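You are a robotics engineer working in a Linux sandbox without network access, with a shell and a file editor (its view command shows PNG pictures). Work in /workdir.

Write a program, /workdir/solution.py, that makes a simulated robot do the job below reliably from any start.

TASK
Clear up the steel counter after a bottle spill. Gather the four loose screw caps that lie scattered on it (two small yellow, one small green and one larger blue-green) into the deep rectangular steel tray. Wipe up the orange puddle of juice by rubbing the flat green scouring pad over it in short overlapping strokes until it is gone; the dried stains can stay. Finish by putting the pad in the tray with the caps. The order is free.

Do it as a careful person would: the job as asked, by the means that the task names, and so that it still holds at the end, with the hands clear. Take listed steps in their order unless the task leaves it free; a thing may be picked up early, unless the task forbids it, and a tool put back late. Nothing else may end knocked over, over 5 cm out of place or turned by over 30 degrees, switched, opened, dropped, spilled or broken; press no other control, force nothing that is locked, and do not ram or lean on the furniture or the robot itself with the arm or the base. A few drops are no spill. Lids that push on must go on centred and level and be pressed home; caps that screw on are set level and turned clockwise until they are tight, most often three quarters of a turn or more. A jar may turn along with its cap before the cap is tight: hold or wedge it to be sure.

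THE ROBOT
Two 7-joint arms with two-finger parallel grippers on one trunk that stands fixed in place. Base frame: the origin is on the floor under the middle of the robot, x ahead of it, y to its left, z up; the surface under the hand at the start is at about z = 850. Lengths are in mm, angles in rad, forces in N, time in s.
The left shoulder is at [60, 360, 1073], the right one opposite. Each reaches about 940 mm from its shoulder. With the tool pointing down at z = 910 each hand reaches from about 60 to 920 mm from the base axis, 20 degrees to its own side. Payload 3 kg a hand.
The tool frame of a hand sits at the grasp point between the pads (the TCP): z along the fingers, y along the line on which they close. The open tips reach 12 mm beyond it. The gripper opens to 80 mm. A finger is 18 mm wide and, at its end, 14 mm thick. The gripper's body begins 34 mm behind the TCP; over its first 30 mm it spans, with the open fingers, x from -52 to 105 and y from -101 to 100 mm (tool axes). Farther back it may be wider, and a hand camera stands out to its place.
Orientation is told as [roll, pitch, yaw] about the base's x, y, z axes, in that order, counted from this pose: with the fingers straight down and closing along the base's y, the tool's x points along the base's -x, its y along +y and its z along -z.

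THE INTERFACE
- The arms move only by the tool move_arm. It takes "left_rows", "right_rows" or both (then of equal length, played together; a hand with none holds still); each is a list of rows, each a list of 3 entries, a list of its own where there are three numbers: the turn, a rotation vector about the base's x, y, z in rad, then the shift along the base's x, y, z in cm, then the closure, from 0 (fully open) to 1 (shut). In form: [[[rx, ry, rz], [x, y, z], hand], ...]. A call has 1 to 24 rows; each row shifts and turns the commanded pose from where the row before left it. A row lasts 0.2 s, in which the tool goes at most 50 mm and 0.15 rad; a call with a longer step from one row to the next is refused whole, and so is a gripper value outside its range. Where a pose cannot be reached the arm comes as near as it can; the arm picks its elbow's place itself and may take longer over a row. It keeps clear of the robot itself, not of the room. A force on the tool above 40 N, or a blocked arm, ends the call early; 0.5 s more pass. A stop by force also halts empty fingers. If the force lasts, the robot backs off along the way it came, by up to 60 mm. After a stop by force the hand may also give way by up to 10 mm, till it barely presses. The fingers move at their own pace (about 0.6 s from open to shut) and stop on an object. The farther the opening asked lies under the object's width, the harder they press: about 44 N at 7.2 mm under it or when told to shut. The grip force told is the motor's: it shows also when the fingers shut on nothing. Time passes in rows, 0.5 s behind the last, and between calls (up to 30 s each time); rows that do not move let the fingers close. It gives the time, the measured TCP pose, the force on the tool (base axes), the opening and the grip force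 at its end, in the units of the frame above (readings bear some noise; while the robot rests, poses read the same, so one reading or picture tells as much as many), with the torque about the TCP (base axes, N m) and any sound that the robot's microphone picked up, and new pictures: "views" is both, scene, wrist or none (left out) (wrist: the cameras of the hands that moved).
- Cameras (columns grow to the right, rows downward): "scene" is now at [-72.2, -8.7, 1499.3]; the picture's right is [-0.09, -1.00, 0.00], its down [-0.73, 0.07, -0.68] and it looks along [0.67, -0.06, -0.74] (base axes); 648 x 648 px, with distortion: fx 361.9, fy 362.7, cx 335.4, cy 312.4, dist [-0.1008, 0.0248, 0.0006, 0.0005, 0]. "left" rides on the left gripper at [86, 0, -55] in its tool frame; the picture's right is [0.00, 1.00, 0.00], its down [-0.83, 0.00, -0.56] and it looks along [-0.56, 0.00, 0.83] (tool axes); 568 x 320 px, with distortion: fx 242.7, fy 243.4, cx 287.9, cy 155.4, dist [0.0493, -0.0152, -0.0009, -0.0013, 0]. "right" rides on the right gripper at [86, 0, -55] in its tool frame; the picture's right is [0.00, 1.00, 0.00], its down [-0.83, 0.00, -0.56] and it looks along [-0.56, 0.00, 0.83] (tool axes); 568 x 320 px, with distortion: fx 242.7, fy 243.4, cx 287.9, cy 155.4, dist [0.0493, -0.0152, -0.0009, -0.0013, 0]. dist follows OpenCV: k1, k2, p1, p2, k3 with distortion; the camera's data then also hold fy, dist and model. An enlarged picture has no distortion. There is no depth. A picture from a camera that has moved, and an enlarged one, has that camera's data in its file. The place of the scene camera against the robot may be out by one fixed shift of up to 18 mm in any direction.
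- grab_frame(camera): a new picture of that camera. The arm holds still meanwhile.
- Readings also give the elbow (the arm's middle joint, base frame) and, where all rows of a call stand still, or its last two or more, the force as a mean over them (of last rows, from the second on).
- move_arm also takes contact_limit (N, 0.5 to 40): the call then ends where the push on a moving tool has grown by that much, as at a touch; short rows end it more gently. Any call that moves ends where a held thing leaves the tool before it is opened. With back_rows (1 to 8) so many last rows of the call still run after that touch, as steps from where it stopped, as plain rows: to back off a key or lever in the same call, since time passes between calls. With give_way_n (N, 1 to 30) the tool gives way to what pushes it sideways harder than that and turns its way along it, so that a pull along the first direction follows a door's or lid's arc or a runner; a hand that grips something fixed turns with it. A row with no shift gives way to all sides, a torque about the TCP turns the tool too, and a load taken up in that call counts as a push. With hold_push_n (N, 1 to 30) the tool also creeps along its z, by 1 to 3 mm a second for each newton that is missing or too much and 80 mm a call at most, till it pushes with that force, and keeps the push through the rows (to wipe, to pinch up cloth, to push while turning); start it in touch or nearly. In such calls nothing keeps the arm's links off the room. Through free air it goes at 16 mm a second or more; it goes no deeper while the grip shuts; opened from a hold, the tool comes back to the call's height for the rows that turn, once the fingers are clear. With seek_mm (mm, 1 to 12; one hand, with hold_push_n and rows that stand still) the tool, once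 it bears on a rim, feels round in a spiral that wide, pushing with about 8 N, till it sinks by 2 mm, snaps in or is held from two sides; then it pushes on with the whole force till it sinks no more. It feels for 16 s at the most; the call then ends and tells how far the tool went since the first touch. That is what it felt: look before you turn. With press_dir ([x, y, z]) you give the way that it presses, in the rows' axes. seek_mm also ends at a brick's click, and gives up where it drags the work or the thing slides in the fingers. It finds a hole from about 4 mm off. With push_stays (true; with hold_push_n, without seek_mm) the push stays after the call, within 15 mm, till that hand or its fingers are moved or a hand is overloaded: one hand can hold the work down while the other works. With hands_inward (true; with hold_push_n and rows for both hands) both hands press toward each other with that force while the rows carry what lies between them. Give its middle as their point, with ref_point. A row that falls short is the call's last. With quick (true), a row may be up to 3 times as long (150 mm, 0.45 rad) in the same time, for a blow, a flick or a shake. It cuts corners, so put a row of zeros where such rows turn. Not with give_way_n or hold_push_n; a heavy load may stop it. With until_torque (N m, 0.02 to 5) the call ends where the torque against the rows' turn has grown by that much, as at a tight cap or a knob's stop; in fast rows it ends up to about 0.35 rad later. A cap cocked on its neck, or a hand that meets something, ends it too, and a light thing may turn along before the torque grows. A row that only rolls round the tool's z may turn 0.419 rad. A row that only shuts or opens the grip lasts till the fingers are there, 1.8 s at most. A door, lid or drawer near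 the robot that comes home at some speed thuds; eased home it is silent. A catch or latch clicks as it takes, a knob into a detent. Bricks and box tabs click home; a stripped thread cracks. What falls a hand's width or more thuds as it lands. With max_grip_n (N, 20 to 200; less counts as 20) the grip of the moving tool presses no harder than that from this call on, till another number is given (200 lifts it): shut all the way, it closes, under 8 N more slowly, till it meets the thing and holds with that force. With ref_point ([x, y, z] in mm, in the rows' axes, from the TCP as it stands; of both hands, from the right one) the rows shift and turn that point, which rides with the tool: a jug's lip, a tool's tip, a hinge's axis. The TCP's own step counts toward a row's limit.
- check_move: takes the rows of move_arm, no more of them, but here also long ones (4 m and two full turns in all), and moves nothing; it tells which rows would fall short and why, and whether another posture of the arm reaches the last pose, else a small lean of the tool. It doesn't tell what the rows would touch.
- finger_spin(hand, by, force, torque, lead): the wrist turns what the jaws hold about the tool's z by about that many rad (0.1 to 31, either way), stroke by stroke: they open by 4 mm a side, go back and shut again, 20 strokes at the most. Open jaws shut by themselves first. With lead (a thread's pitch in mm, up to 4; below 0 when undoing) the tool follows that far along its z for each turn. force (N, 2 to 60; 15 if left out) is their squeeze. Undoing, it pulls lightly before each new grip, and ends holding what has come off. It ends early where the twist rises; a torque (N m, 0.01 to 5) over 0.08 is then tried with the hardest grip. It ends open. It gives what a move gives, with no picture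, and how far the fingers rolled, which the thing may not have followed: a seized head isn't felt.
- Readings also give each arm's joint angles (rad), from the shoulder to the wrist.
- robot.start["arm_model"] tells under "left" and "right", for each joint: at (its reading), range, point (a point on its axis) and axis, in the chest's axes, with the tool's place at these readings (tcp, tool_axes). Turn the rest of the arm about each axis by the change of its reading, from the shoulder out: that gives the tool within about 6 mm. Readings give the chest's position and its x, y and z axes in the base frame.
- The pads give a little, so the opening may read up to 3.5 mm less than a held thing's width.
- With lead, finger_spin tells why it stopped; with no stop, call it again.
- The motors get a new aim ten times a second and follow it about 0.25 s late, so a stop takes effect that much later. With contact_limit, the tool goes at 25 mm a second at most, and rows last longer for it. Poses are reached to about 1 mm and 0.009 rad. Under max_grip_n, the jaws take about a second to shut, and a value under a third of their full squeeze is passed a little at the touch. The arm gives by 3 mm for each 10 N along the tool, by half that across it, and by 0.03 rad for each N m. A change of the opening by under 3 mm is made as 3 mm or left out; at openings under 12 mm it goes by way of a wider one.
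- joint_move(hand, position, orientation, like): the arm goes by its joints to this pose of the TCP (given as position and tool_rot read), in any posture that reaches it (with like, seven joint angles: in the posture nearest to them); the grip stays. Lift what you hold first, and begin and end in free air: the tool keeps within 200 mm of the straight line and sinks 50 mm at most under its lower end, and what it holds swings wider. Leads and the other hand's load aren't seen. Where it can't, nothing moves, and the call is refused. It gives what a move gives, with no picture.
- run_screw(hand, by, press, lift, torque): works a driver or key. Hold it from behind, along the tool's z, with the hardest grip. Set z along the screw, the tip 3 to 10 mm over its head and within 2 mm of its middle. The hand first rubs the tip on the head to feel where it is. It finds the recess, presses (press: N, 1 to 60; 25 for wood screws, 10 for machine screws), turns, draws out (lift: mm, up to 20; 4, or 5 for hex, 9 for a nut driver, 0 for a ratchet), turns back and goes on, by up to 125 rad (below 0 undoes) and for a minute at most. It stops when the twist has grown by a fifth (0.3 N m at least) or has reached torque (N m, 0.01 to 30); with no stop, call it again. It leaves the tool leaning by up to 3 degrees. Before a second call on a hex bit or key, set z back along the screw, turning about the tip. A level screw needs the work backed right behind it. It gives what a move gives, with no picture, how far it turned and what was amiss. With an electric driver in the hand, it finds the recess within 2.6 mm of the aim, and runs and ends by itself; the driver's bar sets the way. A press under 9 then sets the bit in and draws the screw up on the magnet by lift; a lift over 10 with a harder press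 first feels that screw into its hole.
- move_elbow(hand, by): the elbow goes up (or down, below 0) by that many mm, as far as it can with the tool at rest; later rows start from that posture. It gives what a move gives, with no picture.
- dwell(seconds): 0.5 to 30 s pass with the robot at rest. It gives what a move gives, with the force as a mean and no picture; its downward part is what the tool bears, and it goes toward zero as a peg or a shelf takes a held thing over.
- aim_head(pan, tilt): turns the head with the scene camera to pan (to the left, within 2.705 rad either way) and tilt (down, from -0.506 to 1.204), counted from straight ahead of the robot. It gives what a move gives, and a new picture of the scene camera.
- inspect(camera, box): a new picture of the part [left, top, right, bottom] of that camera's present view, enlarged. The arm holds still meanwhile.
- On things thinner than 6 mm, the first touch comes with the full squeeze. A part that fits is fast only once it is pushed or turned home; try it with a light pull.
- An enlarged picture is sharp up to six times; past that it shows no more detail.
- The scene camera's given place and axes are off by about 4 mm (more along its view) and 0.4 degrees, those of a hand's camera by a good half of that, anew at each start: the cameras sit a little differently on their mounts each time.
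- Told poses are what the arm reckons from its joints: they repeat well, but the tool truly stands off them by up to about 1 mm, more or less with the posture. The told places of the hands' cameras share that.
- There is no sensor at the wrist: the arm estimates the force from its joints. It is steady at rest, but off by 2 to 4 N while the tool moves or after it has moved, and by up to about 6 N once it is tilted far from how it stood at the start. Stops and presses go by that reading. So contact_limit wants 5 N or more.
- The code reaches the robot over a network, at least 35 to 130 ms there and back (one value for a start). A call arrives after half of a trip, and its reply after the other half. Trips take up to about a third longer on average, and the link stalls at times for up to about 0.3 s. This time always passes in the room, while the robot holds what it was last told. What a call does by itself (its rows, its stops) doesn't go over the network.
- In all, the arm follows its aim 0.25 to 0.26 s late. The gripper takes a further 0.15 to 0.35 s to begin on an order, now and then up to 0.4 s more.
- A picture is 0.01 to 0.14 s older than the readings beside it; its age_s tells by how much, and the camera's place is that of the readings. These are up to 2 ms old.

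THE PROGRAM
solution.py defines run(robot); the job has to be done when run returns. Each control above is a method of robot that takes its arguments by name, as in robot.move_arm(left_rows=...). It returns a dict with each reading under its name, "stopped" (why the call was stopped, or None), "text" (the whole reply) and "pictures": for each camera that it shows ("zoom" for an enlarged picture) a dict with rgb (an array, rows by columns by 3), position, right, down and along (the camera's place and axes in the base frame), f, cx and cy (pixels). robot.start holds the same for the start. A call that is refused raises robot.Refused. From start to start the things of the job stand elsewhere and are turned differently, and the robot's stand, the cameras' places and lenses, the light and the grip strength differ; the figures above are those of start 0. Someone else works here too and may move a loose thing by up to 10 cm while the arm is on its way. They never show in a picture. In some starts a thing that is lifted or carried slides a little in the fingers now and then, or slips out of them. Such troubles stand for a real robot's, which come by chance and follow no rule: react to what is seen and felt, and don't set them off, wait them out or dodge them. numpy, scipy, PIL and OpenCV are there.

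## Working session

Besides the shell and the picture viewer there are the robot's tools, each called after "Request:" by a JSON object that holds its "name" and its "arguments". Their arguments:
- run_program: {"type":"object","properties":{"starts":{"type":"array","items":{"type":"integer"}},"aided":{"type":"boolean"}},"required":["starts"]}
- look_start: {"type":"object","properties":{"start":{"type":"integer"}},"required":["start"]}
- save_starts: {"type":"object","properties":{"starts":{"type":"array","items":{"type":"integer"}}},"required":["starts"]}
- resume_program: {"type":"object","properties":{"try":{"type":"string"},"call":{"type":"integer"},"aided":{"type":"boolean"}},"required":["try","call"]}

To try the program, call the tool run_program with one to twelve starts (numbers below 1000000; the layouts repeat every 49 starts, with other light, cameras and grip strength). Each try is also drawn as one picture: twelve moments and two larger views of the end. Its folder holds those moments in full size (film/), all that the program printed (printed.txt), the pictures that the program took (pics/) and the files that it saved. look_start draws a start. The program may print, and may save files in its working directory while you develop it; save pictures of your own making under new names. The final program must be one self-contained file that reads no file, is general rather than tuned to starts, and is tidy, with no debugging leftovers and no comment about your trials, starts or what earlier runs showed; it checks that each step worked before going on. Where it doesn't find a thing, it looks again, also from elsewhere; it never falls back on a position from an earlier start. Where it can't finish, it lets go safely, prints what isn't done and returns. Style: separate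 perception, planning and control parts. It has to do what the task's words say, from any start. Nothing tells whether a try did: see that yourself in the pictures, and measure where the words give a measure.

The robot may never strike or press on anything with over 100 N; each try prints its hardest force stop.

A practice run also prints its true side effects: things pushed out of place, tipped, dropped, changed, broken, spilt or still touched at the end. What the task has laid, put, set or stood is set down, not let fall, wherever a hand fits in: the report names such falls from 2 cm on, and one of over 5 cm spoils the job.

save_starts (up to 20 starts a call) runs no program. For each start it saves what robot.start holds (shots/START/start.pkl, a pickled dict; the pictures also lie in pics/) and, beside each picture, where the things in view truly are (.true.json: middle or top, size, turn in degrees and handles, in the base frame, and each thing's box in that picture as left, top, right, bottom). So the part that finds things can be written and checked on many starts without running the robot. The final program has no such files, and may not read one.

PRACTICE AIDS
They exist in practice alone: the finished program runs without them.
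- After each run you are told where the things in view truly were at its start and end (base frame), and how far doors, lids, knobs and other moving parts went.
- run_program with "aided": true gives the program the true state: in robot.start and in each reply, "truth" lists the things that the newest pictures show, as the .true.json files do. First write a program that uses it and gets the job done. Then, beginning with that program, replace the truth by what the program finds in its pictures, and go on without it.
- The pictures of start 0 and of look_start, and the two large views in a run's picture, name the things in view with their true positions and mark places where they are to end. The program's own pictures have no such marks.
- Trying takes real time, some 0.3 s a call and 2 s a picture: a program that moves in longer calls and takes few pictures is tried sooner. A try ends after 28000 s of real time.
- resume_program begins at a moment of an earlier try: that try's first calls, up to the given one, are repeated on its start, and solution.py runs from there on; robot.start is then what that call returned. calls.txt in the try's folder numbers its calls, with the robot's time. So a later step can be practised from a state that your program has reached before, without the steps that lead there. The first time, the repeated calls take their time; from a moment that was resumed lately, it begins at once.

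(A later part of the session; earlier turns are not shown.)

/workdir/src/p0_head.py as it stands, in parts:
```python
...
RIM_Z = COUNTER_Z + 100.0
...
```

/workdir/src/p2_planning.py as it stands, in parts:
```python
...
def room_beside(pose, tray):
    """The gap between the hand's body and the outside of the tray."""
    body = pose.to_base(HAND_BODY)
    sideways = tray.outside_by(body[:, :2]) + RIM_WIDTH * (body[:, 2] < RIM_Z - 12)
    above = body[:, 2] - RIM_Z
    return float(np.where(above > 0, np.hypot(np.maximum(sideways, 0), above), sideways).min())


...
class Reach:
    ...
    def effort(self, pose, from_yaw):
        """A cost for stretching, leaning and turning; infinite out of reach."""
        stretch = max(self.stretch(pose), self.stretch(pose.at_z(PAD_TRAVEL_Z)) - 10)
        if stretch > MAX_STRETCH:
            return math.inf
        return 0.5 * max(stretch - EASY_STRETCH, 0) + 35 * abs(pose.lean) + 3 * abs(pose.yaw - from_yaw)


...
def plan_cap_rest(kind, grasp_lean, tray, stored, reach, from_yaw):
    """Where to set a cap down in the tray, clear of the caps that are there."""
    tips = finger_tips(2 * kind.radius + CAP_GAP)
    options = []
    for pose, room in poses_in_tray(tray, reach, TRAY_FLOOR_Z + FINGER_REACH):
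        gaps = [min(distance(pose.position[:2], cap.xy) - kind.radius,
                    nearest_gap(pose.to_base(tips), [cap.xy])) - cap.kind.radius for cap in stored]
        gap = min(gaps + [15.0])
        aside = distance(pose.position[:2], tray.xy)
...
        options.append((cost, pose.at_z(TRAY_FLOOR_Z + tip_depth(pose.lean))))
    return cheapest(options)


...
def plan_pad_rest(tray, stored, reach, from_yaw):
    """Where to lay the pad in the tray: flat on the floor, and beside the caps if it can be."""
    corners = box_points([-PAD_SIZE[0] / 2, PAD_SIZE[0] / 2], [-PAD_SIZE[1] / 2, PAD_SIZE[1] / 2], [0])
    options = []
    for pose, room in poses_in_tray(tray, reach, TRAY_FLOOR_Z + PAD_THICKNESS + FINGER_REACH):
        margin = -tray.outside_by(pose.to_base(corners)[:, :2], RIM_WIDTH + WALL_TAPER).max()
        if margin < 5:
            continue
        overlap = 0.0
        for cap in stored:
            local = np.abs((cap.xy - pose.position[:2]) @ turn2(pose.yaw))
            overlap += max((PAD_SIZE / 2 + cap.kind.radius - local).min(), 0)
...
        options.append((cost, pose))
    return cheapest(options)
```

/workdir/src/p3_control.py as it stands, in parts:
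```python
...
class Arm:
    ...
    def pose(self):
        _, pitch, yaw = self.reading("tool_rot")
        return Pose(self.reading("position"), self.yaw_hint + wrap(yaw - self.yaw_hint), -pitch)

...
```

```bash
        """Rows along straight legs, each a pose and the step per row."""
        rows, last, axes = [], self.pose, self.axes
        for pose, step in legs:
            turn = math.hypot(pose.yaw - last.yaw, pose.lean - last.lean)
            shift = pose.position - last.position
            count = max(1, math.ceil(np.linalg.norm(shift) / step), math.ceil(turn / ROW_TURN))
            for share in np.arange(1, count + 1) / count:
                between = Pose(None, last.yaw + share * (pose.yaw - last.yaw),
                               last.lean + share * (pose.lean - last.lean)).axes
                turn_vector = Rotation.from_matrix(between @ axes.T).as_rotvec()
                rows.append([turn_vector.tolist(), (shift / count / 10).tolist(), self.closure])
                axes = between
            last = pose
        return rows

    def still_rows(self, count):
        return [[[0.0] * 3, [0.0] * 3, self.closure]] * count

    def legs_to(self, pose, travel_z):
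        """Up to the travelling height if need be, then straight to pose."""
        here = self.pose
        rise = [(here.at_z(travel_z), STEADY)] if here.position[2] < travel_z - 15 else []
        return rise + [(pose, FAST)]

    def move(self, legs, **options):
        """Follow the legs; it must end at the last pose."""
        stopped = self.rig.play({self: self.rows(legs)}, **options)
        if stopped or distance(self.pose.position, legs[-1][0].position) > 8:
            raise StepFailed(f"the {self.side} hand did not arrive ({stopped})")

    def feel_to(self, pose, step, **options):
        """Move until pose or a light touch; gives how far above pose the hand ends."""
        self.rig.play({self: self.rows([(pose, step)])}, contact_limit=TOUCH_N, **options)
        return self.pose.position[2] - pose.position[2]

    def grip(self, opening, rows=1, **options):
        self.set_opening(opening)
        self.rig.play({self: self.still_rows(rows)}, **options)

    def occluders(self, own_camera):
        """Point clouds whose hulls cover the parts of this arm that a camera may see."""
        pose, half = self.pose, self.opening / 2
        clouds = [pose.to_base(box_points([-13, 13], [side * (half - 4), side * (half + 20)], [15, -5]).tolist()
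                               + box_points([-13, 13], [side * (half + 6), side * (half + 32)], [-34]).tolist())
                  for side in (1, -1)]
        if isinstance(self.load, Pad):
            clouds.append(pose.to_base(box_points([-70, 70], [-52, 52], [32, -8])))
        elif self.load is not None:
            clouds.append(pose.to_base(box_points([-half - 5, half + 5], [-half, half], [18, -12])))
        if not own_camera:
            ball = box_points([-60, 60], [-60, 60], [-60, 60])
            joints = [self.reach.shoulder, self.reading("elbow"), pose.to_base([0, 0, -207.0]),
                      pose.to_base([0, 0, -150.0])]
            clouds += [np.concatenate([a + ball, b + ball]) for a, b in zip(joints, joints[1:])]
            clouds.append(pose.to_base(box_points([-35, 35], [-104, 104], [-34, -100])))
            clouds.append(pose.to_base(box_points([-52, 105], [-22, 22], [-34, -100])))
        return clouds


class Rig:
    """The robot: plays rows, and keeps the newest readings and pictures."""

    def __init__(self, robot):
        self.robot = robot
        self.readings = dict(robot.start)
        self.pictures = robot.start["pictures"]
        self.arms = [Arm(self, "left"), Arm(self, "right")]
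        self.scene_shift = np.zeros(3)

    def play(self, rows_by_arm, views=None, **options):
        """Play the arms' rows together; gives the reason if they were stopped."""
        count = max(len(rows) for rows in rows_by_arm.values())
        padded = {arm: rows + arm.still_rows(count - len(rows)) for arm, rows in rows_by_arm.items()}
        for first in range(0, count, ROWS_PER_CALL):
            last = first + ROWS_PER_CALL
            arguments = {f"{arm.side}_rows": rows[first:last] for arm, rows in padded.items()}
            if views and last >= count:
                arguments["views"] = views
            reply = self.robot.move_arm(**arguments, **options)
            self.readings.update(reply)
            self.pictures = reply.get("pictures", {})
            for arm, rows in padded.items():
                if not reply["stopped"]:
                    arm.yaw_hint += sum(row[0][2] for row in rows[first:last])
                arm.yaw_hint = arm.pose.yaw
                log_move(self, arm, reply, options)
            if reply["stopped"]:
                return reply["stopped"]
        return None

    def view(self, camera):
        """The camera's view as things now stand."""
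        if camera not in self.pictures:
            self.pictures = {**self.pictures, **self.robot.grab_frame(camera=camera)["pictures"]}
        return self._view(self.pictures[camera], camera)

    def scene_close_up(self, xy, half):
        """An enlarged view of the counter round xy from the scene camera."""
        scene = self.view("scene")
        corners = scene.project(box_points(xy[0] + np.array([-half, half]),
                                           xy[1] + np.array([-half, half]), [COUNTER_Z]))
        size = np.array(scene.clear.shape[::-1])
        box = np.concatenate([np.clip(corners.min(0), 0, size - 20), np.clip(corners.max(0), 20, size)])
        reply = self.robot.inspect(camera="scene", box=box.astype(int).tolist())
        return self._view(reply["pictures"]["zoom"], "scene")

    def _view(self, picture, camera):
        if camera == "scene":
            picture = {**picture, "position": np.add(picture["position"], self.scene_shift)}
        return View(picture, [cloud for arm in self.arms for cloud in arm.occluders(arm.side == camera)])


class Job:
    """The whole job: what is known of the counter, and the steps that change it."""

    def __init__(self, robot):
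        self.rig = Rig(robot)
        self.tray = None
        self.pad = None
        self.puddle = None
        self.stored, self.loose, self.mirages = [], [], []
        self.wiped = False
        self.pad_stored = False
        self.pinches = 0
        self.viewpoint = 0

    # Looking.

    def find_first_tray(self):
        """A rough pose of the tray from the scene camera, turning the head if it has to."""
        for pan, tilt in ((None, None), (-0.1, 0.85), (-0.45, 0.8), (0.3, 0.8)):
            if pan is not None:
                self.rig.pictures = self.rig.robot.aim_head(pan=pan, tilt=tilt)["pictures"]
            self.tray = find_tray([self.rig.view("scene")])
            if self.tray:
                return True
        return False

    def survey(self):
        """Raise both hands over the counter and find everything anew."""
        rig = self.rig
        for arm in rig.arms:
            arm.set_opening(LOOK_OPENING)
        rig.play({arm: arm.rows(arm.legs_to(plan_look(self.tray, arm.reach, self.viewpoint), TRAVEL_Z))
                  for arm in rig.arms}, views="both")
        hands = [rig.view(arm.side) for arm in rig.arms]
        from_hands = find_tray(hands, self.tray) or find_tray(hands)
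        from_scene = find_tray([rig.view("scene")], from_hands or self.tray)
        if from_hands and from_scene and from_scene.shift_from(from_hands) < 45:
            rig.scene_shift[:2] += from_hands.xy - from_scene.xy
        if not (from_hands or from_scene):
            raise StepFailed("the tray is not in sight")
        self.tray = from_hands or from_scene
        views = hands + [rig.view("scene")]
        self.stored, loose = sort_caps(views, self.tray)
        self.loose = [cap for cap in loose if not any(same_cap(cap, other) for other in self.mirages)]
        pads = [pad for pad in map(find_pad, views) if pad]
        self.pad = max(pads, key=lambda pad: pad.fit, default=None)
        if self.puddle is None:
            self.puddle = find_puddle(views[-1]) or find_puddle(views[0]) or find_puddle(views[1])
        log("survey", self.tray, "stored", self.stored, "loose", self.loose, self.pad,
            self.puddle and self.puddle.xy, rig.scene_shift)

    def tray_moved(self, cameras):
        """Check the tray with the first camera that shows it well; tells whether it has moved."""
        for camera in cameras:
            tray = find_tray([self.rig.view(camera)], self.tray)
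            if tray:
                moved = tray.shift_from(self.tray) > 12
                log("tray check", camera, round(tray.shift_from(self.tray), 1))
                if moved:
                    self.stored = [replace(cap, xy=tray.to_base((cap.xy - self.tray.xy) @ turn2(self.tray.yaw)))
                                   for cap in self.stored]
                    self.tray = tray
                return moved
        return False

    def arms_for(self, xy):
        """Both arms, the one on that side of the tray first."""
        return sorted(self.rig.arms, key=lambda arm: arm.reach.outward * (self.tray.xy[1] - xy[1]))

    def give_way_to(self, worker):
        """Take the other arm out of the worker's way."""
        other = next(arm for arm in self.rig.arms if arm is not worker)
        rest = plan_look(self.tray, other.reach, 0)
        if distance(other.pose.position, rest.position) > 60:
            other.move(other.legs_to(rest, TRAVEL_Z))

    # The caps.

    def missing_kinds(self):
        return [kind for kind in CAP_KINDS
                if sum(cap.kind == kind for cap in self.stored) < kind.count]

    def next_cap(self):
        """The likeliest loose cap of each missing kind; of these, the one farthest to the right."""
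        wanted = []
        for kind in self.missing_kinds():
            missing = kind.count - sum(cap.kind == kind for cap in self.stored)
            wanted += [cap for cap in self.loose if cap.kind == kind][:missing]
        return min(wanted, key=lambda cap: cap.xy[1], default=None)

    def gather_caps(self):
        while self.missing_kinds():
            cap = self.next_cap()
            if cap is None:
                self.viewpoint += 1
                raise StepFailed("a cap is not in sight")
            self.loose = [other for other in self.loose if other is not cap]
            arm, grasp = self.pick_cap(cap)
            self.store_cap(arm, cap.kind, grasp)

    def sight_cap(self, arm, cap):
        """The cap as the hand's camera now sees it, wherever it lies, and the clutter round it."""
        view = self.rig.view(arm.side)
        seen = [other for other in sort_caps([view], self.tray)[1]
                if other.kind == cap.kind and other.fit > 0.6]
        if not seen:
            return None, []
        cap = min(seen, key=lambda other: distance(other.xy, cap.xy))
        return cap, coloured_spots(view, cap.xy, 110.0)

    def pick_cap(self, cap):
        clutter = [other.xy for other in self.loose]
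        for arm in self.arms_for(cap.xy):
            grasp = plan_cap_grasp(cap, self.tray, clutter, arm.reach, -arm.reach.outward * math.pi / 2)
            if grasp:
                break
        else:
            raise StepFailed(f"no grasp reaches the {cap.kind.colour} cap")
        self.give_way_to(arm)
        arm.set_opening(2 * (cap.kind.radius + CAP_GAP))
        for number in range(4):
            arm.move(arm.legs_to(grasp.backed_to(TRAVEL_Z), TRAVEL_Z), views="both")
            self.tray_moved(["scene"])
            seen, clutter = self.sight_cap(arm, cap)
            if seen is None:
                self.mirages = self.mirages[-1:] + [cap]
                raise StepFailed(f"the {cap.kind.colour} cap is not where it was seen")
            cap, grasp = seen, plan_cap_grasp(seen, self.tray, clutter, arm.reach, grasp.yaw)
            log("hover", cap, grasp, grasp and room_beside(grasp, self.tray))
            if grasp is None:
                raise StepFailed(f"no grasp reaches the {cap.kind.colour} cap")
            if distance(grasp.backed_to(TRAVEL_Z).position, arm.pose.position) > 40:
                continue
            near_z = grasp.position[2] + cap.kind.height + 14
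            arm.move([(grasp.backed_to(TRAVEL_Z), STEADY), (grasp.backed_to(near_z), SLOW)], views="wrist")
            seen, _ = self.sight_cap(arm, cap)
            log("near", seen)
            if seen and distance(seen.xy, cap.xy) < 6:
                grasp = replace(grasp, position=at_height(seen.xy, grasp.position[2]))
                self.close_on_cap(arm, seen, grasp)
                return arm, grasp
            arm.move([(grasp.backed_to(TRAVEL_Z), STEADY)])
        raise StepFailed(f"the {cap.kind.colour} cap does not keep its place")

    def close_on_cap(self, arm, cap, grasp):
        if arm.feel_to(grasp, 4.0) > 4:
            raise StepFailed("the fingers met something beside the cap")
        arm.grip(0.0, rows=2, max_grip_n=CAP_GRIP_N, views=DEV_VIEWS)
        arm.load = cap
        self.check_load(arm)

    def check_load(self, arm):
        """The jaws' opening must fit what they are meant to hold."""
        if isinstance(arm.load, Cap):
            held = abs(arm.opening - (2 * arm.load.kind.radius - 2)) < 6
        else:
            held = arm.opening > 2.5
        if not held:
            raise StepFailed(f"the {arm.side} hand does not hold its load")

    def lower_into_tray(self, arm, plan, travel_z, lift):
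        """Carry the load over the tray, check the tray's place, and lower it until it rests."""
        for _ in range(3):
            rest = plan()
            if rest is None:
                raise StepFailed("no place in the tray is within reach")
            log("rest", rest, room_within(rest, self.tray), arm.reach.stretch(rest))
            arm.move(lift + arm.legs_to(rest.at_z(travel_z), 0.0), views="both")
            lift = []
            self.check_load(arm)
            if self.tray_moved(["scene", arm.side]):
                continue
            arm.move([(rest.at_z(rest.position[2] + 45), SLOW)])
            if arm.feel_to(rest, 4.0) < 35:
                return rest
            arm.move([(rest.at_z(travel_z), STEADY)])
        raise StepFailed("the way into the tray is not clear")

    def store_cap(self, arm, kind, grasp):
        rest = self.lower_into_tray(
            arm, lambda: plan_cap_rest(kind, grasp.lean, self.tray, self.stored, arm.reach, grasp.yaw),
            TRAVEL_Z, [(grasp.backed_to(TRAVEL_Z), STEADY)])
        arm.grip(2 * kind.radius + CAP_GAP)
        arm.load = None
        arm.move([(rest.at_z(TRAVEL_Z), STEADY)], views="wrist")
        seen = sort_caps([self.rig.view(arm.side)], self.tray)[0]
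        seen = [cap for cap in seen if cap.kind == kind and distance(cap.xy, rest.position[:2]) < 22]
        log("placed", seen)
        if not seen:
            raise StepFailed(f"the {kind.colour} cap is not where it was set down")
        self.stored.append(seen[0])

    # The pad.

    def pick_pad(self):
        if self.pad is None:
            self.viewpoint += 1
            raise StepFailed("the pad is not in sight")
        for arm in self.arms_for(self.pad.xy):
            pinch = plan_pad_pinch(self.pad, self.tray, arm.reach, -arm.reach.outward * math.pi / 2)
            if pinch:
                break
        else:
            raise StepFailed("no pinch reaches the pad")
        self.give_way_to(arm)
        arm.set_opening(PINCH_OPENING)
        for _ in range(4):
            arm.move(arm.legs_to(pinch.at_z(PAD_TRAVEL_Z), TRAVEL_Z), views="both")
            self.tray_moved(["scene"])
            pad = find_pad(self.rig.view(arm.side))
            pinch = pad and plan_pad_pinch(pad, self.tray, arm.reach, pinch.yaw)
            log("pad hover", pad, pinch)
            if pinch is None:
                raise StepFailed("the pad is not where it was seen")
            if distance(pinch.position[:2], arm.pose.position[:2]) > 30:
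                continue
            arm.move([(pinch.at_z(TRAVEL_Z), STEADY), (pinch.at_z(pinch.position[2] + 20), SLOW)], views="wrist")
            if self.pad_lies_under(arm):
                self.pinch_pad(arm, pad, pinch)
                return arm
        raise StepFailed("the pad does not keep its place")

    def pad_lies_under(self, arm):
        """Whether the pad's green fills the space that the jaws will sweep."""
        view = self.rig.view(arm.side)
        under = arm.pose.to_base(box_points([20, 30], np.linspace(-40, 40, 9), [0]))
        pixels = view.project(at_height(under[:, :2], COUNTER_Z + PAD_THICKNESS)).astype(np.float32)
        green = cv2.remap(view.mask("green"), pixels[None], None, cv2.INTER_NEAREST)
        log("under", green.mean())
        return green.mean() > 0.85

    def pinch_pad(self, arm, pad, pinch):
        push = PINCH_PUSH_N[min(self.pinches, len(PINCH_PUSH_N) - 1)]
        self.pinches += 1
        arm.feel_to(pinch.at_z(pinch.position[2] - 2), CREEP)
        arm.grip(PINCH_OPENING, rows=5, hold_push_n=push, max_grip_n=200)
        arm.grip(0.0, rows=6, hold_push_n=push)
        arm.load = pad
        arm.move([(pinch.at_z(pinch.position[2] + 35), SLOW)], views=DEV_VIEWS)
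        self.check_load(arm)

    def wipe(self, arm):
        """Rub the pad over the puddle, and over whatever is left of it, until it is gone."""
        yaw, hover_z = arm.pose.yaw, arm.pose.position[2]
        aside = arm.pose
        points = self.puddle.points
        for _ in range(5):
            path = plan_strokes(points, yaw)
            first = Pose(at_height(path[0], hover_z), yaw)
            arm.move([(first, STEADY)])
            arm.feel_to(first.at_z(COUNTER_Z + FINGER_REACH + 4), 4.0)
            level = arm.pose.position[2]
            legs = [(Pose(at_height(xy, level), yaw), WIPE_STEP) for xy in path[1:]]
            arm.grip(0.0, rows=3, hold_push_n=WIPE_PUSH_N)
            rows = arm.rows([(pose.at_z(arm.pose.position[2]), step) for pose, step in legs])
            self.rig.play({arm: rows}, hold_push_n=WIPE_PUSH_N, views=DEV_VIEWS)
            arm.move([(Pose(at_height(path[-1], hover_z), yaw), SLOW), (aside, FAST)], views="both")
            self.check_load(arm)
            view = self.rig.scene_close_up(self.puddle.xy, 100.0)
            points = juice_left(view, self.puddle)
            log("juice left", len(points), view.shows(self.puddle.xy, 45.0))
            if len(points) < 12:
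                self.wiped = True
                return
        raise StepFailed("some juice is left")

    def store_pad(self, arm):
        rest = self.lower_into_tray(
            arm, lambda: plan_pad_rest(self.tray, self.stored, arm.reach, arm.pose.yaw),
            PAD_TRAVEL_Z, [(arm.pose.at_z(PAD_TRAVEL_Z), STEADY)])
        arm.grip(PINCH_OPENING, rows=2)
        arm.load = None
        arm.move([(rest.at_z(PAD_TRAVEL_Z), STEADY)], views="wrist")
        self.pad = find_pad(self.rig.view(arm.side))
        log("pad placed", self.pad)
        if not (self.pad and self.tray.holds(self.pad.xy)):
            raise StepFailed("the pad does not lie in the tray")
        self.pad_stored = True

    # The whole.

    def let_go(self):
        """Set down whatever a hand still holds, and draw the hands up along their fingers."""
        for arm in self.rig.arms:
            if arm.load is not None and arm.opening > 2.5:
                arm.feel_to(arm.pose.at_z(COUNTER_Z + FINGER_REACH + 2), 5.0)
                arm.grip(max(arm.opening + 20, 50.0), rows=2)
            arm.load = None
            if arm.pose.position[2] < TRAVEL_Z - 15:
                inside = self.tray.holds(arm.pose.position[:2])
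                up = arm.pose.at_z(TRAVEL_Z) if inside else arm.pose.backed_to(TRAVEL_Z)
                self.rig.play({arm: arm.rows([(up, STEADY)])})

    def undone(self):
        items = [f"a {kind.colour} cap is not in the tray" for kind in self.missing_kinds()]
        if not self.wiped:
            items.append("the puddle is not wiped up")
        if not self.pad_stored:
            items.append("the pad is not in the tray")
        return items

    def work(self):
        self.survey()
        self.gather_caps()
        if DEV_CAPS_ONLY:
            self.wiped = self.pad_stored = True
            return
        arm = self.pick_pad()
        if not self.wiped:
            self.wipe(arm)
        self.store_pad(arm)

    def run(self):
        if self.find_first_tray():
            for _ in range(4):
                try:
                    self.work()
                    break
                except StepFailed as failure:
                    print(f"Trying again: {failure}.")
                    self.let_go()
            self.survey()
        undone = self.undone()
        print("Not done: " + "; ".join(undone) + "." if undone else "The job is done.")


def run(robot):
    Job(robot).run()
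E
cat > dev/devlog.py <<'E'


# ---- development logging
import time as _time
_T0 = _time.time()
DEV_VIEWS = "wrist"
DEV_CAPS_ONLY = False
np.set_printoptions(precision=1, suppress=True)
def _fmt(x):
    if isinstance(x, Cap): return f"{x.kind.colour}{x.xy}{x.fit:.2f}"
    if isinstance(x, Tray): return f"Tray{x.xy}{math.degrees(x.yaw):.1f}"
    if isinstance(x, Pad): return f"Pad{x.xy}{math.degrees(x.yaw):.1f}/{x.fit:.2f}"
    if isinstance(x, Pose): return f"Pose{x.position}y{math.degrees(x.yaw):.0f}l{math.degrees(x.lean):.0f}"
    if isinstance(x, list): return "[" + " ".join(_fmt(y) for y in x) + "]"
    if isinstance(x, float): return f"{x:.2f}"
    return str(x)
def log(*a): print("  #", *[_fmt(x) for x in a], flush=True)
def log_move(rig, arm, reply, options):
    o = ",".join(f"{k[:4]}{v}" for k, v in options.items())
    print(f"[{_time.time()-_T0:.0f}] t={reply['clock']:.1f} {arm.side[0]} {_fmt(arm.pose)} F={arm.reading('contact_force')} w={arm.opening} g={arm.reading('grip_force')} {o} {(reply['stopped'] or '')[:90]}", flush=True)
    if reply.get("truth") and reply.get("pictures"):
        print("      T", " ".join(f"{t['name'][:5]}{[round(v) for v in t['centre']]}" + (f"tilt{t['tilt']}" if t.get('tilt') else "") for t in reply["truth"]
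              if t["name"] in ("steel pan", "scouring pad") or (t["name"] == "lid" and t["size"][0] < 60)), flush=True)
E
cat > dev/build.sh <<'E'
#!/bin/bash
cd /workdir
cat src/p0_head.py src/p1_perception.py src/p2_planning.py src/p3_control.py dev/devlog.py > solution.py
[ -n "$1" ] && echo "$1" >> solution.py
python3 -m py_compile solution.py
E
chmod +x dev/build.sh; dev/build.sh "DEV_CAPS_ONLY = True"
cat > dev/t4.py <<'E'
import sys,time; sys.path.insert(0,'dev'); sys.path.insert(0,'.')
from data import *
from solution import *
from solution import _fmt
L=Reach(np.array([60,360,1073.]),1); R=Reach(np.array([60,-360,1073.]),-1)
for s in starts():
    d,T=load(s); t=tray(T); tr=Tray(np.array(t['centre'][:2]),np.radians(t['yaw']))
    cs=sorted(caps(T),key=lambda c:c['centre'][0]); kinds=[CAP_KINDS[1],CAP_KINDS[0],CAP_KINDS[0],CAP_KINDS[2]]
    cs=sorted([Cap(k,np.array(c['centre'][:2])) for k,c in zip(kinds,cs)],key=lambda c:c.xy[1]); stored=[]; o=[]
    t0=time.process_time()
    for c in cs:
        r=L if c.xy[1]>tr.xy[1] else R
        g=plan_cap_grasp(c,tr,[],r,-r.outward*np.pi/2)
        if g is None: o.append('NOGRASP'); continue
        p=plan_cap_rest(c.kind,g.lean,tr,stored,r,g.yaw)
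        gap=min([distance(p.position[:2],x.xy)-x.kind.radius-c.kind.radius for x in stored]+[99])
        stored.append(Cap(c.kind,p.position[:2]))
        o.append(f"y{np.degrees(g.yaw):.0f} l{np.degrees(g.lean):.0f} r{room_beside(g,tr):.0f}>y{np.degrees(p.yaw):.0f} l{np.degrees(p.lean):.0f} r{room_within(p,tr):.0f} g{gap:.0f} s{r.stretch(p):.0f}")
    p=plan_pad_rest(tr,stored,L,-1.43)
    print(s,' | '.join(o),'| PAD',p and f"y{np.degrees(p.yaw):.0f} l{np.degrees(p.lean):.0f} r{room_within(p,tr):.0f} s{L.stretch(p):.0f}",round(time.process_time()-t0,1))
E
python3 dev/t4.py
```

```text
0 y86 l0 r44>y66 l0 r20 g99 s436 | y86 l0 r74>y156 l0 r11 g31 s370 | y-64 l0 r33>y-114 l0 r20 g49 s625 | y-94 l7 r17>y-24 l0 r11 g35 s652 | PAD y-114 l0 r24 s586 1.1
1 y90 l0 r136>y90 l0 r20 g99 s467 | y90 l0 r126>y0 l0 r11 g59 s523 | y-90 l20 r6>y-90 l0 r20 g42 s583 | y-90 l20 r16>y-180 l0 r11 g31 s516 | PAD y-90 l0 r24 s589 1.1
2 y88 l0 r71>y88 l0 r20 g99 s538 | y88 l0 r65>y-2 l0 r11 g59 s604 | y-92 l0 r45>y-182 l0 r11 g31 s641 | y-92 l0 r59>y-92 l12 r23 g34 s676 | PAD y-92 l6 r17 s673 1.0
3 y88 l0 r60>y88 l0 r20 g99 s420 | y88 l0 r54>y-2 l0 r11 g31 s453 | y-92 l0 r56>y-92 l0 r20 g42 s632 | y-92 l0 r70>y-182 l0 r11 g59 s546 | PAD y-92 l0 r24 s594 1.0
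4 y89 l0 r98>y79 l0 r20 g99 s481 | y89 l0 r107>y169 l0 r11 g59 s393 | y-61 l14 r20>y-101 l0 r20 g42 s529 | y-101 l14 r19>y-11 l0 r11 g31 s581 | PAD y-101 l0 r24 s542 1.0
5 y97 l0 r38>y107 l0 r20 g99 s534 | y77 l0 r34>y17 l0 r11 g31 s583 | y-93 l0 r66>y-73 l0 r25 g41 s649 | y-93 l0 r46>y-163 l0 r11 g37 s595 | PAD y-73 l0 r24 s652 1.0
6 y93 l0 r36>y83 l0 r20 g99 s487 | y93 l0 r38>y173 l0 r11 g31 s419 | y-87 l0 r55>y-97 l6 r24 g26 s659 | y-87 l0 r60>y-97 l12 r14 g6 s659 | PAD y-97 l0 r16 s656 1.0
7 y79 l0 r34>y59 l0 r20 g99 s493 | y89 l0 r40>y149 l0 r11 g59 s418 | y-51 l0 r26>y-121 l0 r20 g42 s597 | y-101 l7 r16>y-31 l0 r11 g31 s642 | PAD y-121 l0 r24 s560 1.0
8 y87 l0 r67>y67 l0 r20 g99 s464 | y87 l0 r97>y157 l0 r11 g59 s380 | y-53 l0 r41>y-113 l0 r20 g42 s586 | y-83 l20 r18>y-23 l0 r11 g31 s649 | PAD y-113 l0 r24 s604 1.0
9 y85 l0 r54>y-5 l0 r20 g99 s485 | y95 l0 r36>y175 l0 r20 g43 s421 | y-55 l0 r17>y-95 l0 r11 g59 s604 | y-95 l7 r21>y-95 l0 r11 g13 s576 | PAD y-95 l0 r12 s540 1.1
10 y92 l0 r53>y92 l0 r20 g99 s431 | y92 l0 r39>y182 l0 r11 g31 s364 | y-88 l0 r72>y-88 l0 r20 g42 s652 | y-88 l0 r79>y-88 l0 r15 g24 s653 | PAD y-88 l0 r24 s654 1.0
11 y97 l7 r19>y97 l0 r20 g99 s441 | y57 l0 r19>y7 l0 r11 g59 s524 | y-93 l0 r106>y-173 l0 r11 g31 s685 | y-93 l0 r104>y-83 l12 r15 g27 s694 | PAD y-83 l12 r15 s694 1.0
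12 y91 l0 r31>y91 l0 r20 g99 s352 | y91 l0 r20>y1 l0 r11 g31 s394 | y-89 l0 r92>y-89 l0 r25 g41 s653 | y-89 l0 r100>y-179 l0 r11 g37 s599 | PAD y-89 l0 r24 s652 1.0
13 y90 l0 r82>y90 l0 r20 g99 s535 | y90 l0 r72>y0 l0 r11 g59 s602 | y-90 l0 r39>y-180 l0 r11 g31 s629 | y-90 l0 r48>y-90 l12 r23 g34 s663 | PAD y-90 l6 r17 s660 1.0
14 y88 l0 r37>y88 l0 r20 g99 s497 | y88 l0 r30>y-2 l0 r11 g31 s535 | y-92 l0 r79>y-92 l6 r16 g31 s653 | y-92 l0 r93>y-182 l0 r11 g24 s624 | PAD y-92 l6 r19 s658 1.0
15 y87 l14 r17>y167 l0 r20 g99 s305 | y77 l7 r21>y-13 l0 r20 g49 s390 | y-83 l0 r26>y-13 l0 r15 g11 s654 | y-93 l0 r39>y-103 l6 r10 g14 s661 | PAD y-193 l0 r18 s604 1.1
16 y94 l0 r46>y94 l0 r20 g99 s452 | y84 l0 r33>y4 l0 r11 g31 s493 | y-86 l0 r83>y-86 l0 r20 g49 s653 | y-86 l0 r86>y-176 l0 r11 g42 s589 | PAD y-86 l0 r24 s653 1.0
17 y68 l0 r24>y148 l0 r20 g99 s490 | y78 l0 r39>y-32 l0 r20 g49 s513 | y-72 l0 r39>y-32 l0 r15 g11 s670 | y-62 l0 r16>y-122 l0 r11 g30 s679 | PAD y-212 l0 r24 s654 1.1
18 y96 l0 r18>y96 l0 r20 g99 s495 | y96 l14 r15>y6 l0 r11 g31 s542 | y-94 l0 r97>y-174 l0 r11 g59 s652 | y-94 l0 r96>y-84 l12 r23 g37 s675 | PAD y-84 l6 r17 s675 1.0
19 y85 l7 r16>y85 l0 r20 g99 s452 | y85 l7 r15>y175 l0 r11 g59 s355 | y-95 l0 r100>y-95 l6 r24 g34 s657 | y-95 l0 r118>y-95 l12 r14 g6 s659 | PAD y-95 l0 r16 s655 1.0
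20 y94 l0 r74>y74 l0 r20 g99 s559 | y94 l0 r92>y164 l0 r11 g59 s467 | y-46 l0 r15>y-106 l0 r20 g42 s653 | y-106 l14 r15>y-106 l0 r15 g9 s653 | PAD y-106 l0 r24 s649 1.0
21 y93 l0 r47>y93 l0 r20 g99 s393 | y93 l0 r32>y3 l0 r11 g31 s431 | y-87 l0 r80>y-87 l0 r20 g42 s631 | y-87 l0 r85>y-177 l0 r11 g59 s551 | PAD y-87 l0 r24 s593 1.0
22 y99 l0 r25>y99 l0 r20 g99 s432 | y99 l14 r17>y9 l0 r11 g31 s480 | y-91 l0 r93>y-81 l0 r23 g27 s652 | y-91 l0 r88>y-171 l0 r11 g31 s612 | PAD y-81 l0 r24 s656 1.0
23 y92 l0 r26>y12 l0 r20 g99 s460 | y72 l0 r34>y192 l0 r20 g43 s380 | y-88 l0 r33>y-168 l0 r15 g13 s656 | y-78 l0 r39>y-78 l6 r10 g14 s676 | PAD y-168 l0 r18 s624 1.1
24 y91 l0 r61>y91 l0 r20 g99 s373 | y91 l0 r50>y1 l0 r11 g31 s412 | y-89 l0 r62>y-89 l0 r20 g49 s640 | y-89 l0 r70>y-179 l0 r11 g42 s577 | PAD y-89 l0 r24 s637 1.0
25 y97 l7 r19>y97 l0 r20 g99 s336 | y97 l20 r11>y7 l0 r11 g31 s379 | y-93 l0 r105>y-83 l0 r20 g49 s626 | y-93 l0 r103>y-173 l0 r11 g42 s568 | PAD y-83 l0 r24 s617 1.0
26 y95 l0 r121>y95 l0 r20 g99 s443 | y85 l0 r103>y5 l0 r11 g59 s505 | y-85 l7 r17>y-85 l0 r20 g42 s604 | y-85 l7 r18>y-175 l0 r11 g31 s519 | PAD y-85 l0 r24 s565 1.0
27 y92 l20 r17>y2 l0 r20 g99 s337 | NOGRASP | y-88 l0 r70>y-178 l0 r20 g49 s567 | y-88 l0 r76>y-88 l0 r11 g42 s635 | PAD y-88 l0 r12 s558 0.9
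28 y105 l0 r43>y15 l0 r20 g99 s466 | y95 l7 r17>y195 l0 r20 g43 s388 | y-75 l0 r35>y-75 l0 r11 g38 s653 | y-75 l0 r19>y-165 l0 r15 g6 s585 | PAD y-165 l0 r18 s624 1.1
29 y93 l14 r17>y93 l0 r20 g99 s402 | y93 l20 r6>y3 l0 r11 g59 s471 | y-87 l0 r127>y-87 l0 r20 g43 s637 | y-87 l0 r132>y-177 l0 r11 g31 s573 | PAD y-87 l0 r24 s636 1.1
```

```bash
cd /workdir; python3 - <<'E'
s=open('src/p2_planning.py').read()
s=s.replace("RIM_WIDTH * (body[:, 2] < RIM_Z - 20)","RIM_WIDTH * (body[:, 2] < RIM_Z - 12)")
s=s.replace("""        cost = (reach.effort(pose, from_yaw) - min(room, 20) - 1.2 * gap - 3 * min(gap - 4, 0)
                - 0.1 * aside + 10 * abs(pose.lean - grasp_lean))""","""        cost = (reach.effort(pose, from_yaw) - 2 * min(room, 19) - gap - 4 * min(gap - 5, 0)
                - 0.05 * aside + 10 * abs(pose.lean - grasp_lean))""")
s=s.replace("cost = reach.effort(pose, from_yaw) - min(room, 20) - 0.5 * min(margin, 20) + 0.15 * overlap","cost = reach.effort(pose, from_yaw) - 2 * min(room, 19) - 0.5 * min(margin, 20) + 0.1 * overlap")
open('src/p2_planning.py','w').write(s)
E
dev/build.sh "DEV_CAPS_ONLY = True"; python3 dev/t4.py | cut -c1-200 | sed -n '1p;10p;12p;16p;18p;24p;26p;28p;29p;30p'
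```

```text
0 y86 l0 r44>y66 l0 r20 g99 s436 | y86 l0 r74>y156 l0 r11 g31 s370 | y-64 l0 r33>y-114 l0 r20 g49 s625 | y-94 l7 r19>y-114 l0 r15 g11 s589 | PAD y-114 l0 r24 s586 1.1
9 y85 l0 r54>y-5 l0 r20 g99 s485 | y95 l0 r36>y175 l0 r20 g43 s421 | y-55 l0 r17>y-95 l0 r11 g59 s604 | y-95 l7 r22>y-95 l0 r11 g13 s576 | PAD y-5 l0 r24 s573 1.1
11 y97 l7 r20>y97 l0 r20 g99 s441 | y57 l0 r19>y7 l0 r11 g59 s524 | y-93 l0 r106>y-173 l0 r11 g31 s685 | y-93 l0 r104>y-83 l12 r15 g27 s694 | PAD y-83 l12 r15 s694 1.1
15 y87 l14 r17>y167 l0 r20 g99 s305 | y77 l7 r23>y-13 l0 r20 g42 s375 | y-83 l0 r26>y-13 l0 r15 g24 s622 | y-93 l0 r39>y-103 l6 r10 g25 s661 | PAD y-13 l0 r24 s633 1.2
17 y68 l0 r24>y148 l0 r20 g99 s490 | y78 l0 r39>y-32 l0 r20 g49 s513 | y-72 l0 r39>y-32 l0 r15 g11 s670 | y-62 l0 r16>y-122 l0 r11 g30 s679 | PAD y-212 l0 r24 s654 1.2
23 y92 l0 r26>y12 l0 r20 g99 s460 | y72 l0 r34>y192 l0 r20 g43 s380 | y-88 l0 r33>y-168 l0 r15 g13 s656 | y-78 l0 r39>y-78 l6 r10 g14 s676 | PAD y-168 l0 r18 s624 1.2
25 y97 l7 r21>y97 l0 r20 g99 s336 | y97 l20 r14>y7 l0 r11 g31 s379 | y-93 l0 r105>y-83 l0 r20 g42 s639 | y-93 l0 r103>y-83 l0 r15 g24 s593 | PAD y-83 l0 r24 s604 1.1
27 y92 l20 r21>y2 l0 r20 g99 s337 | y92 l20 r7>y182 l0 r20 g42 s264 | y-88 l0 r70>y-88 l0 r11 g59 s635 | y-88 l0 r76>y-88 l0 r11 g13 s600 | PAD y2 l0 r24 s566 1.1
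28 y105 l0 r43>y15 l0 r20 g99 s466 | y95 l7 r18>y195 l0 r20 g43 s388 | y-75 l0 r35>y-75 l0 r11 g38 s653 | y-75 l0 r19>y-165 l0 r15 g6 s585 | PAD y-165 l0 r24 s617 1.1
29 y93 l14 r17>y93 l0 r20 g99 s402 | y93 l20 r10>y3 l0 r11 g59 s471 | y-87 l0 r127>y-87 l0 r20 g43 s637 | y-87 l0 r132>y-87 l0 r15 g13 s625 | PAD y-87 l0 r24 s636 1.1
```

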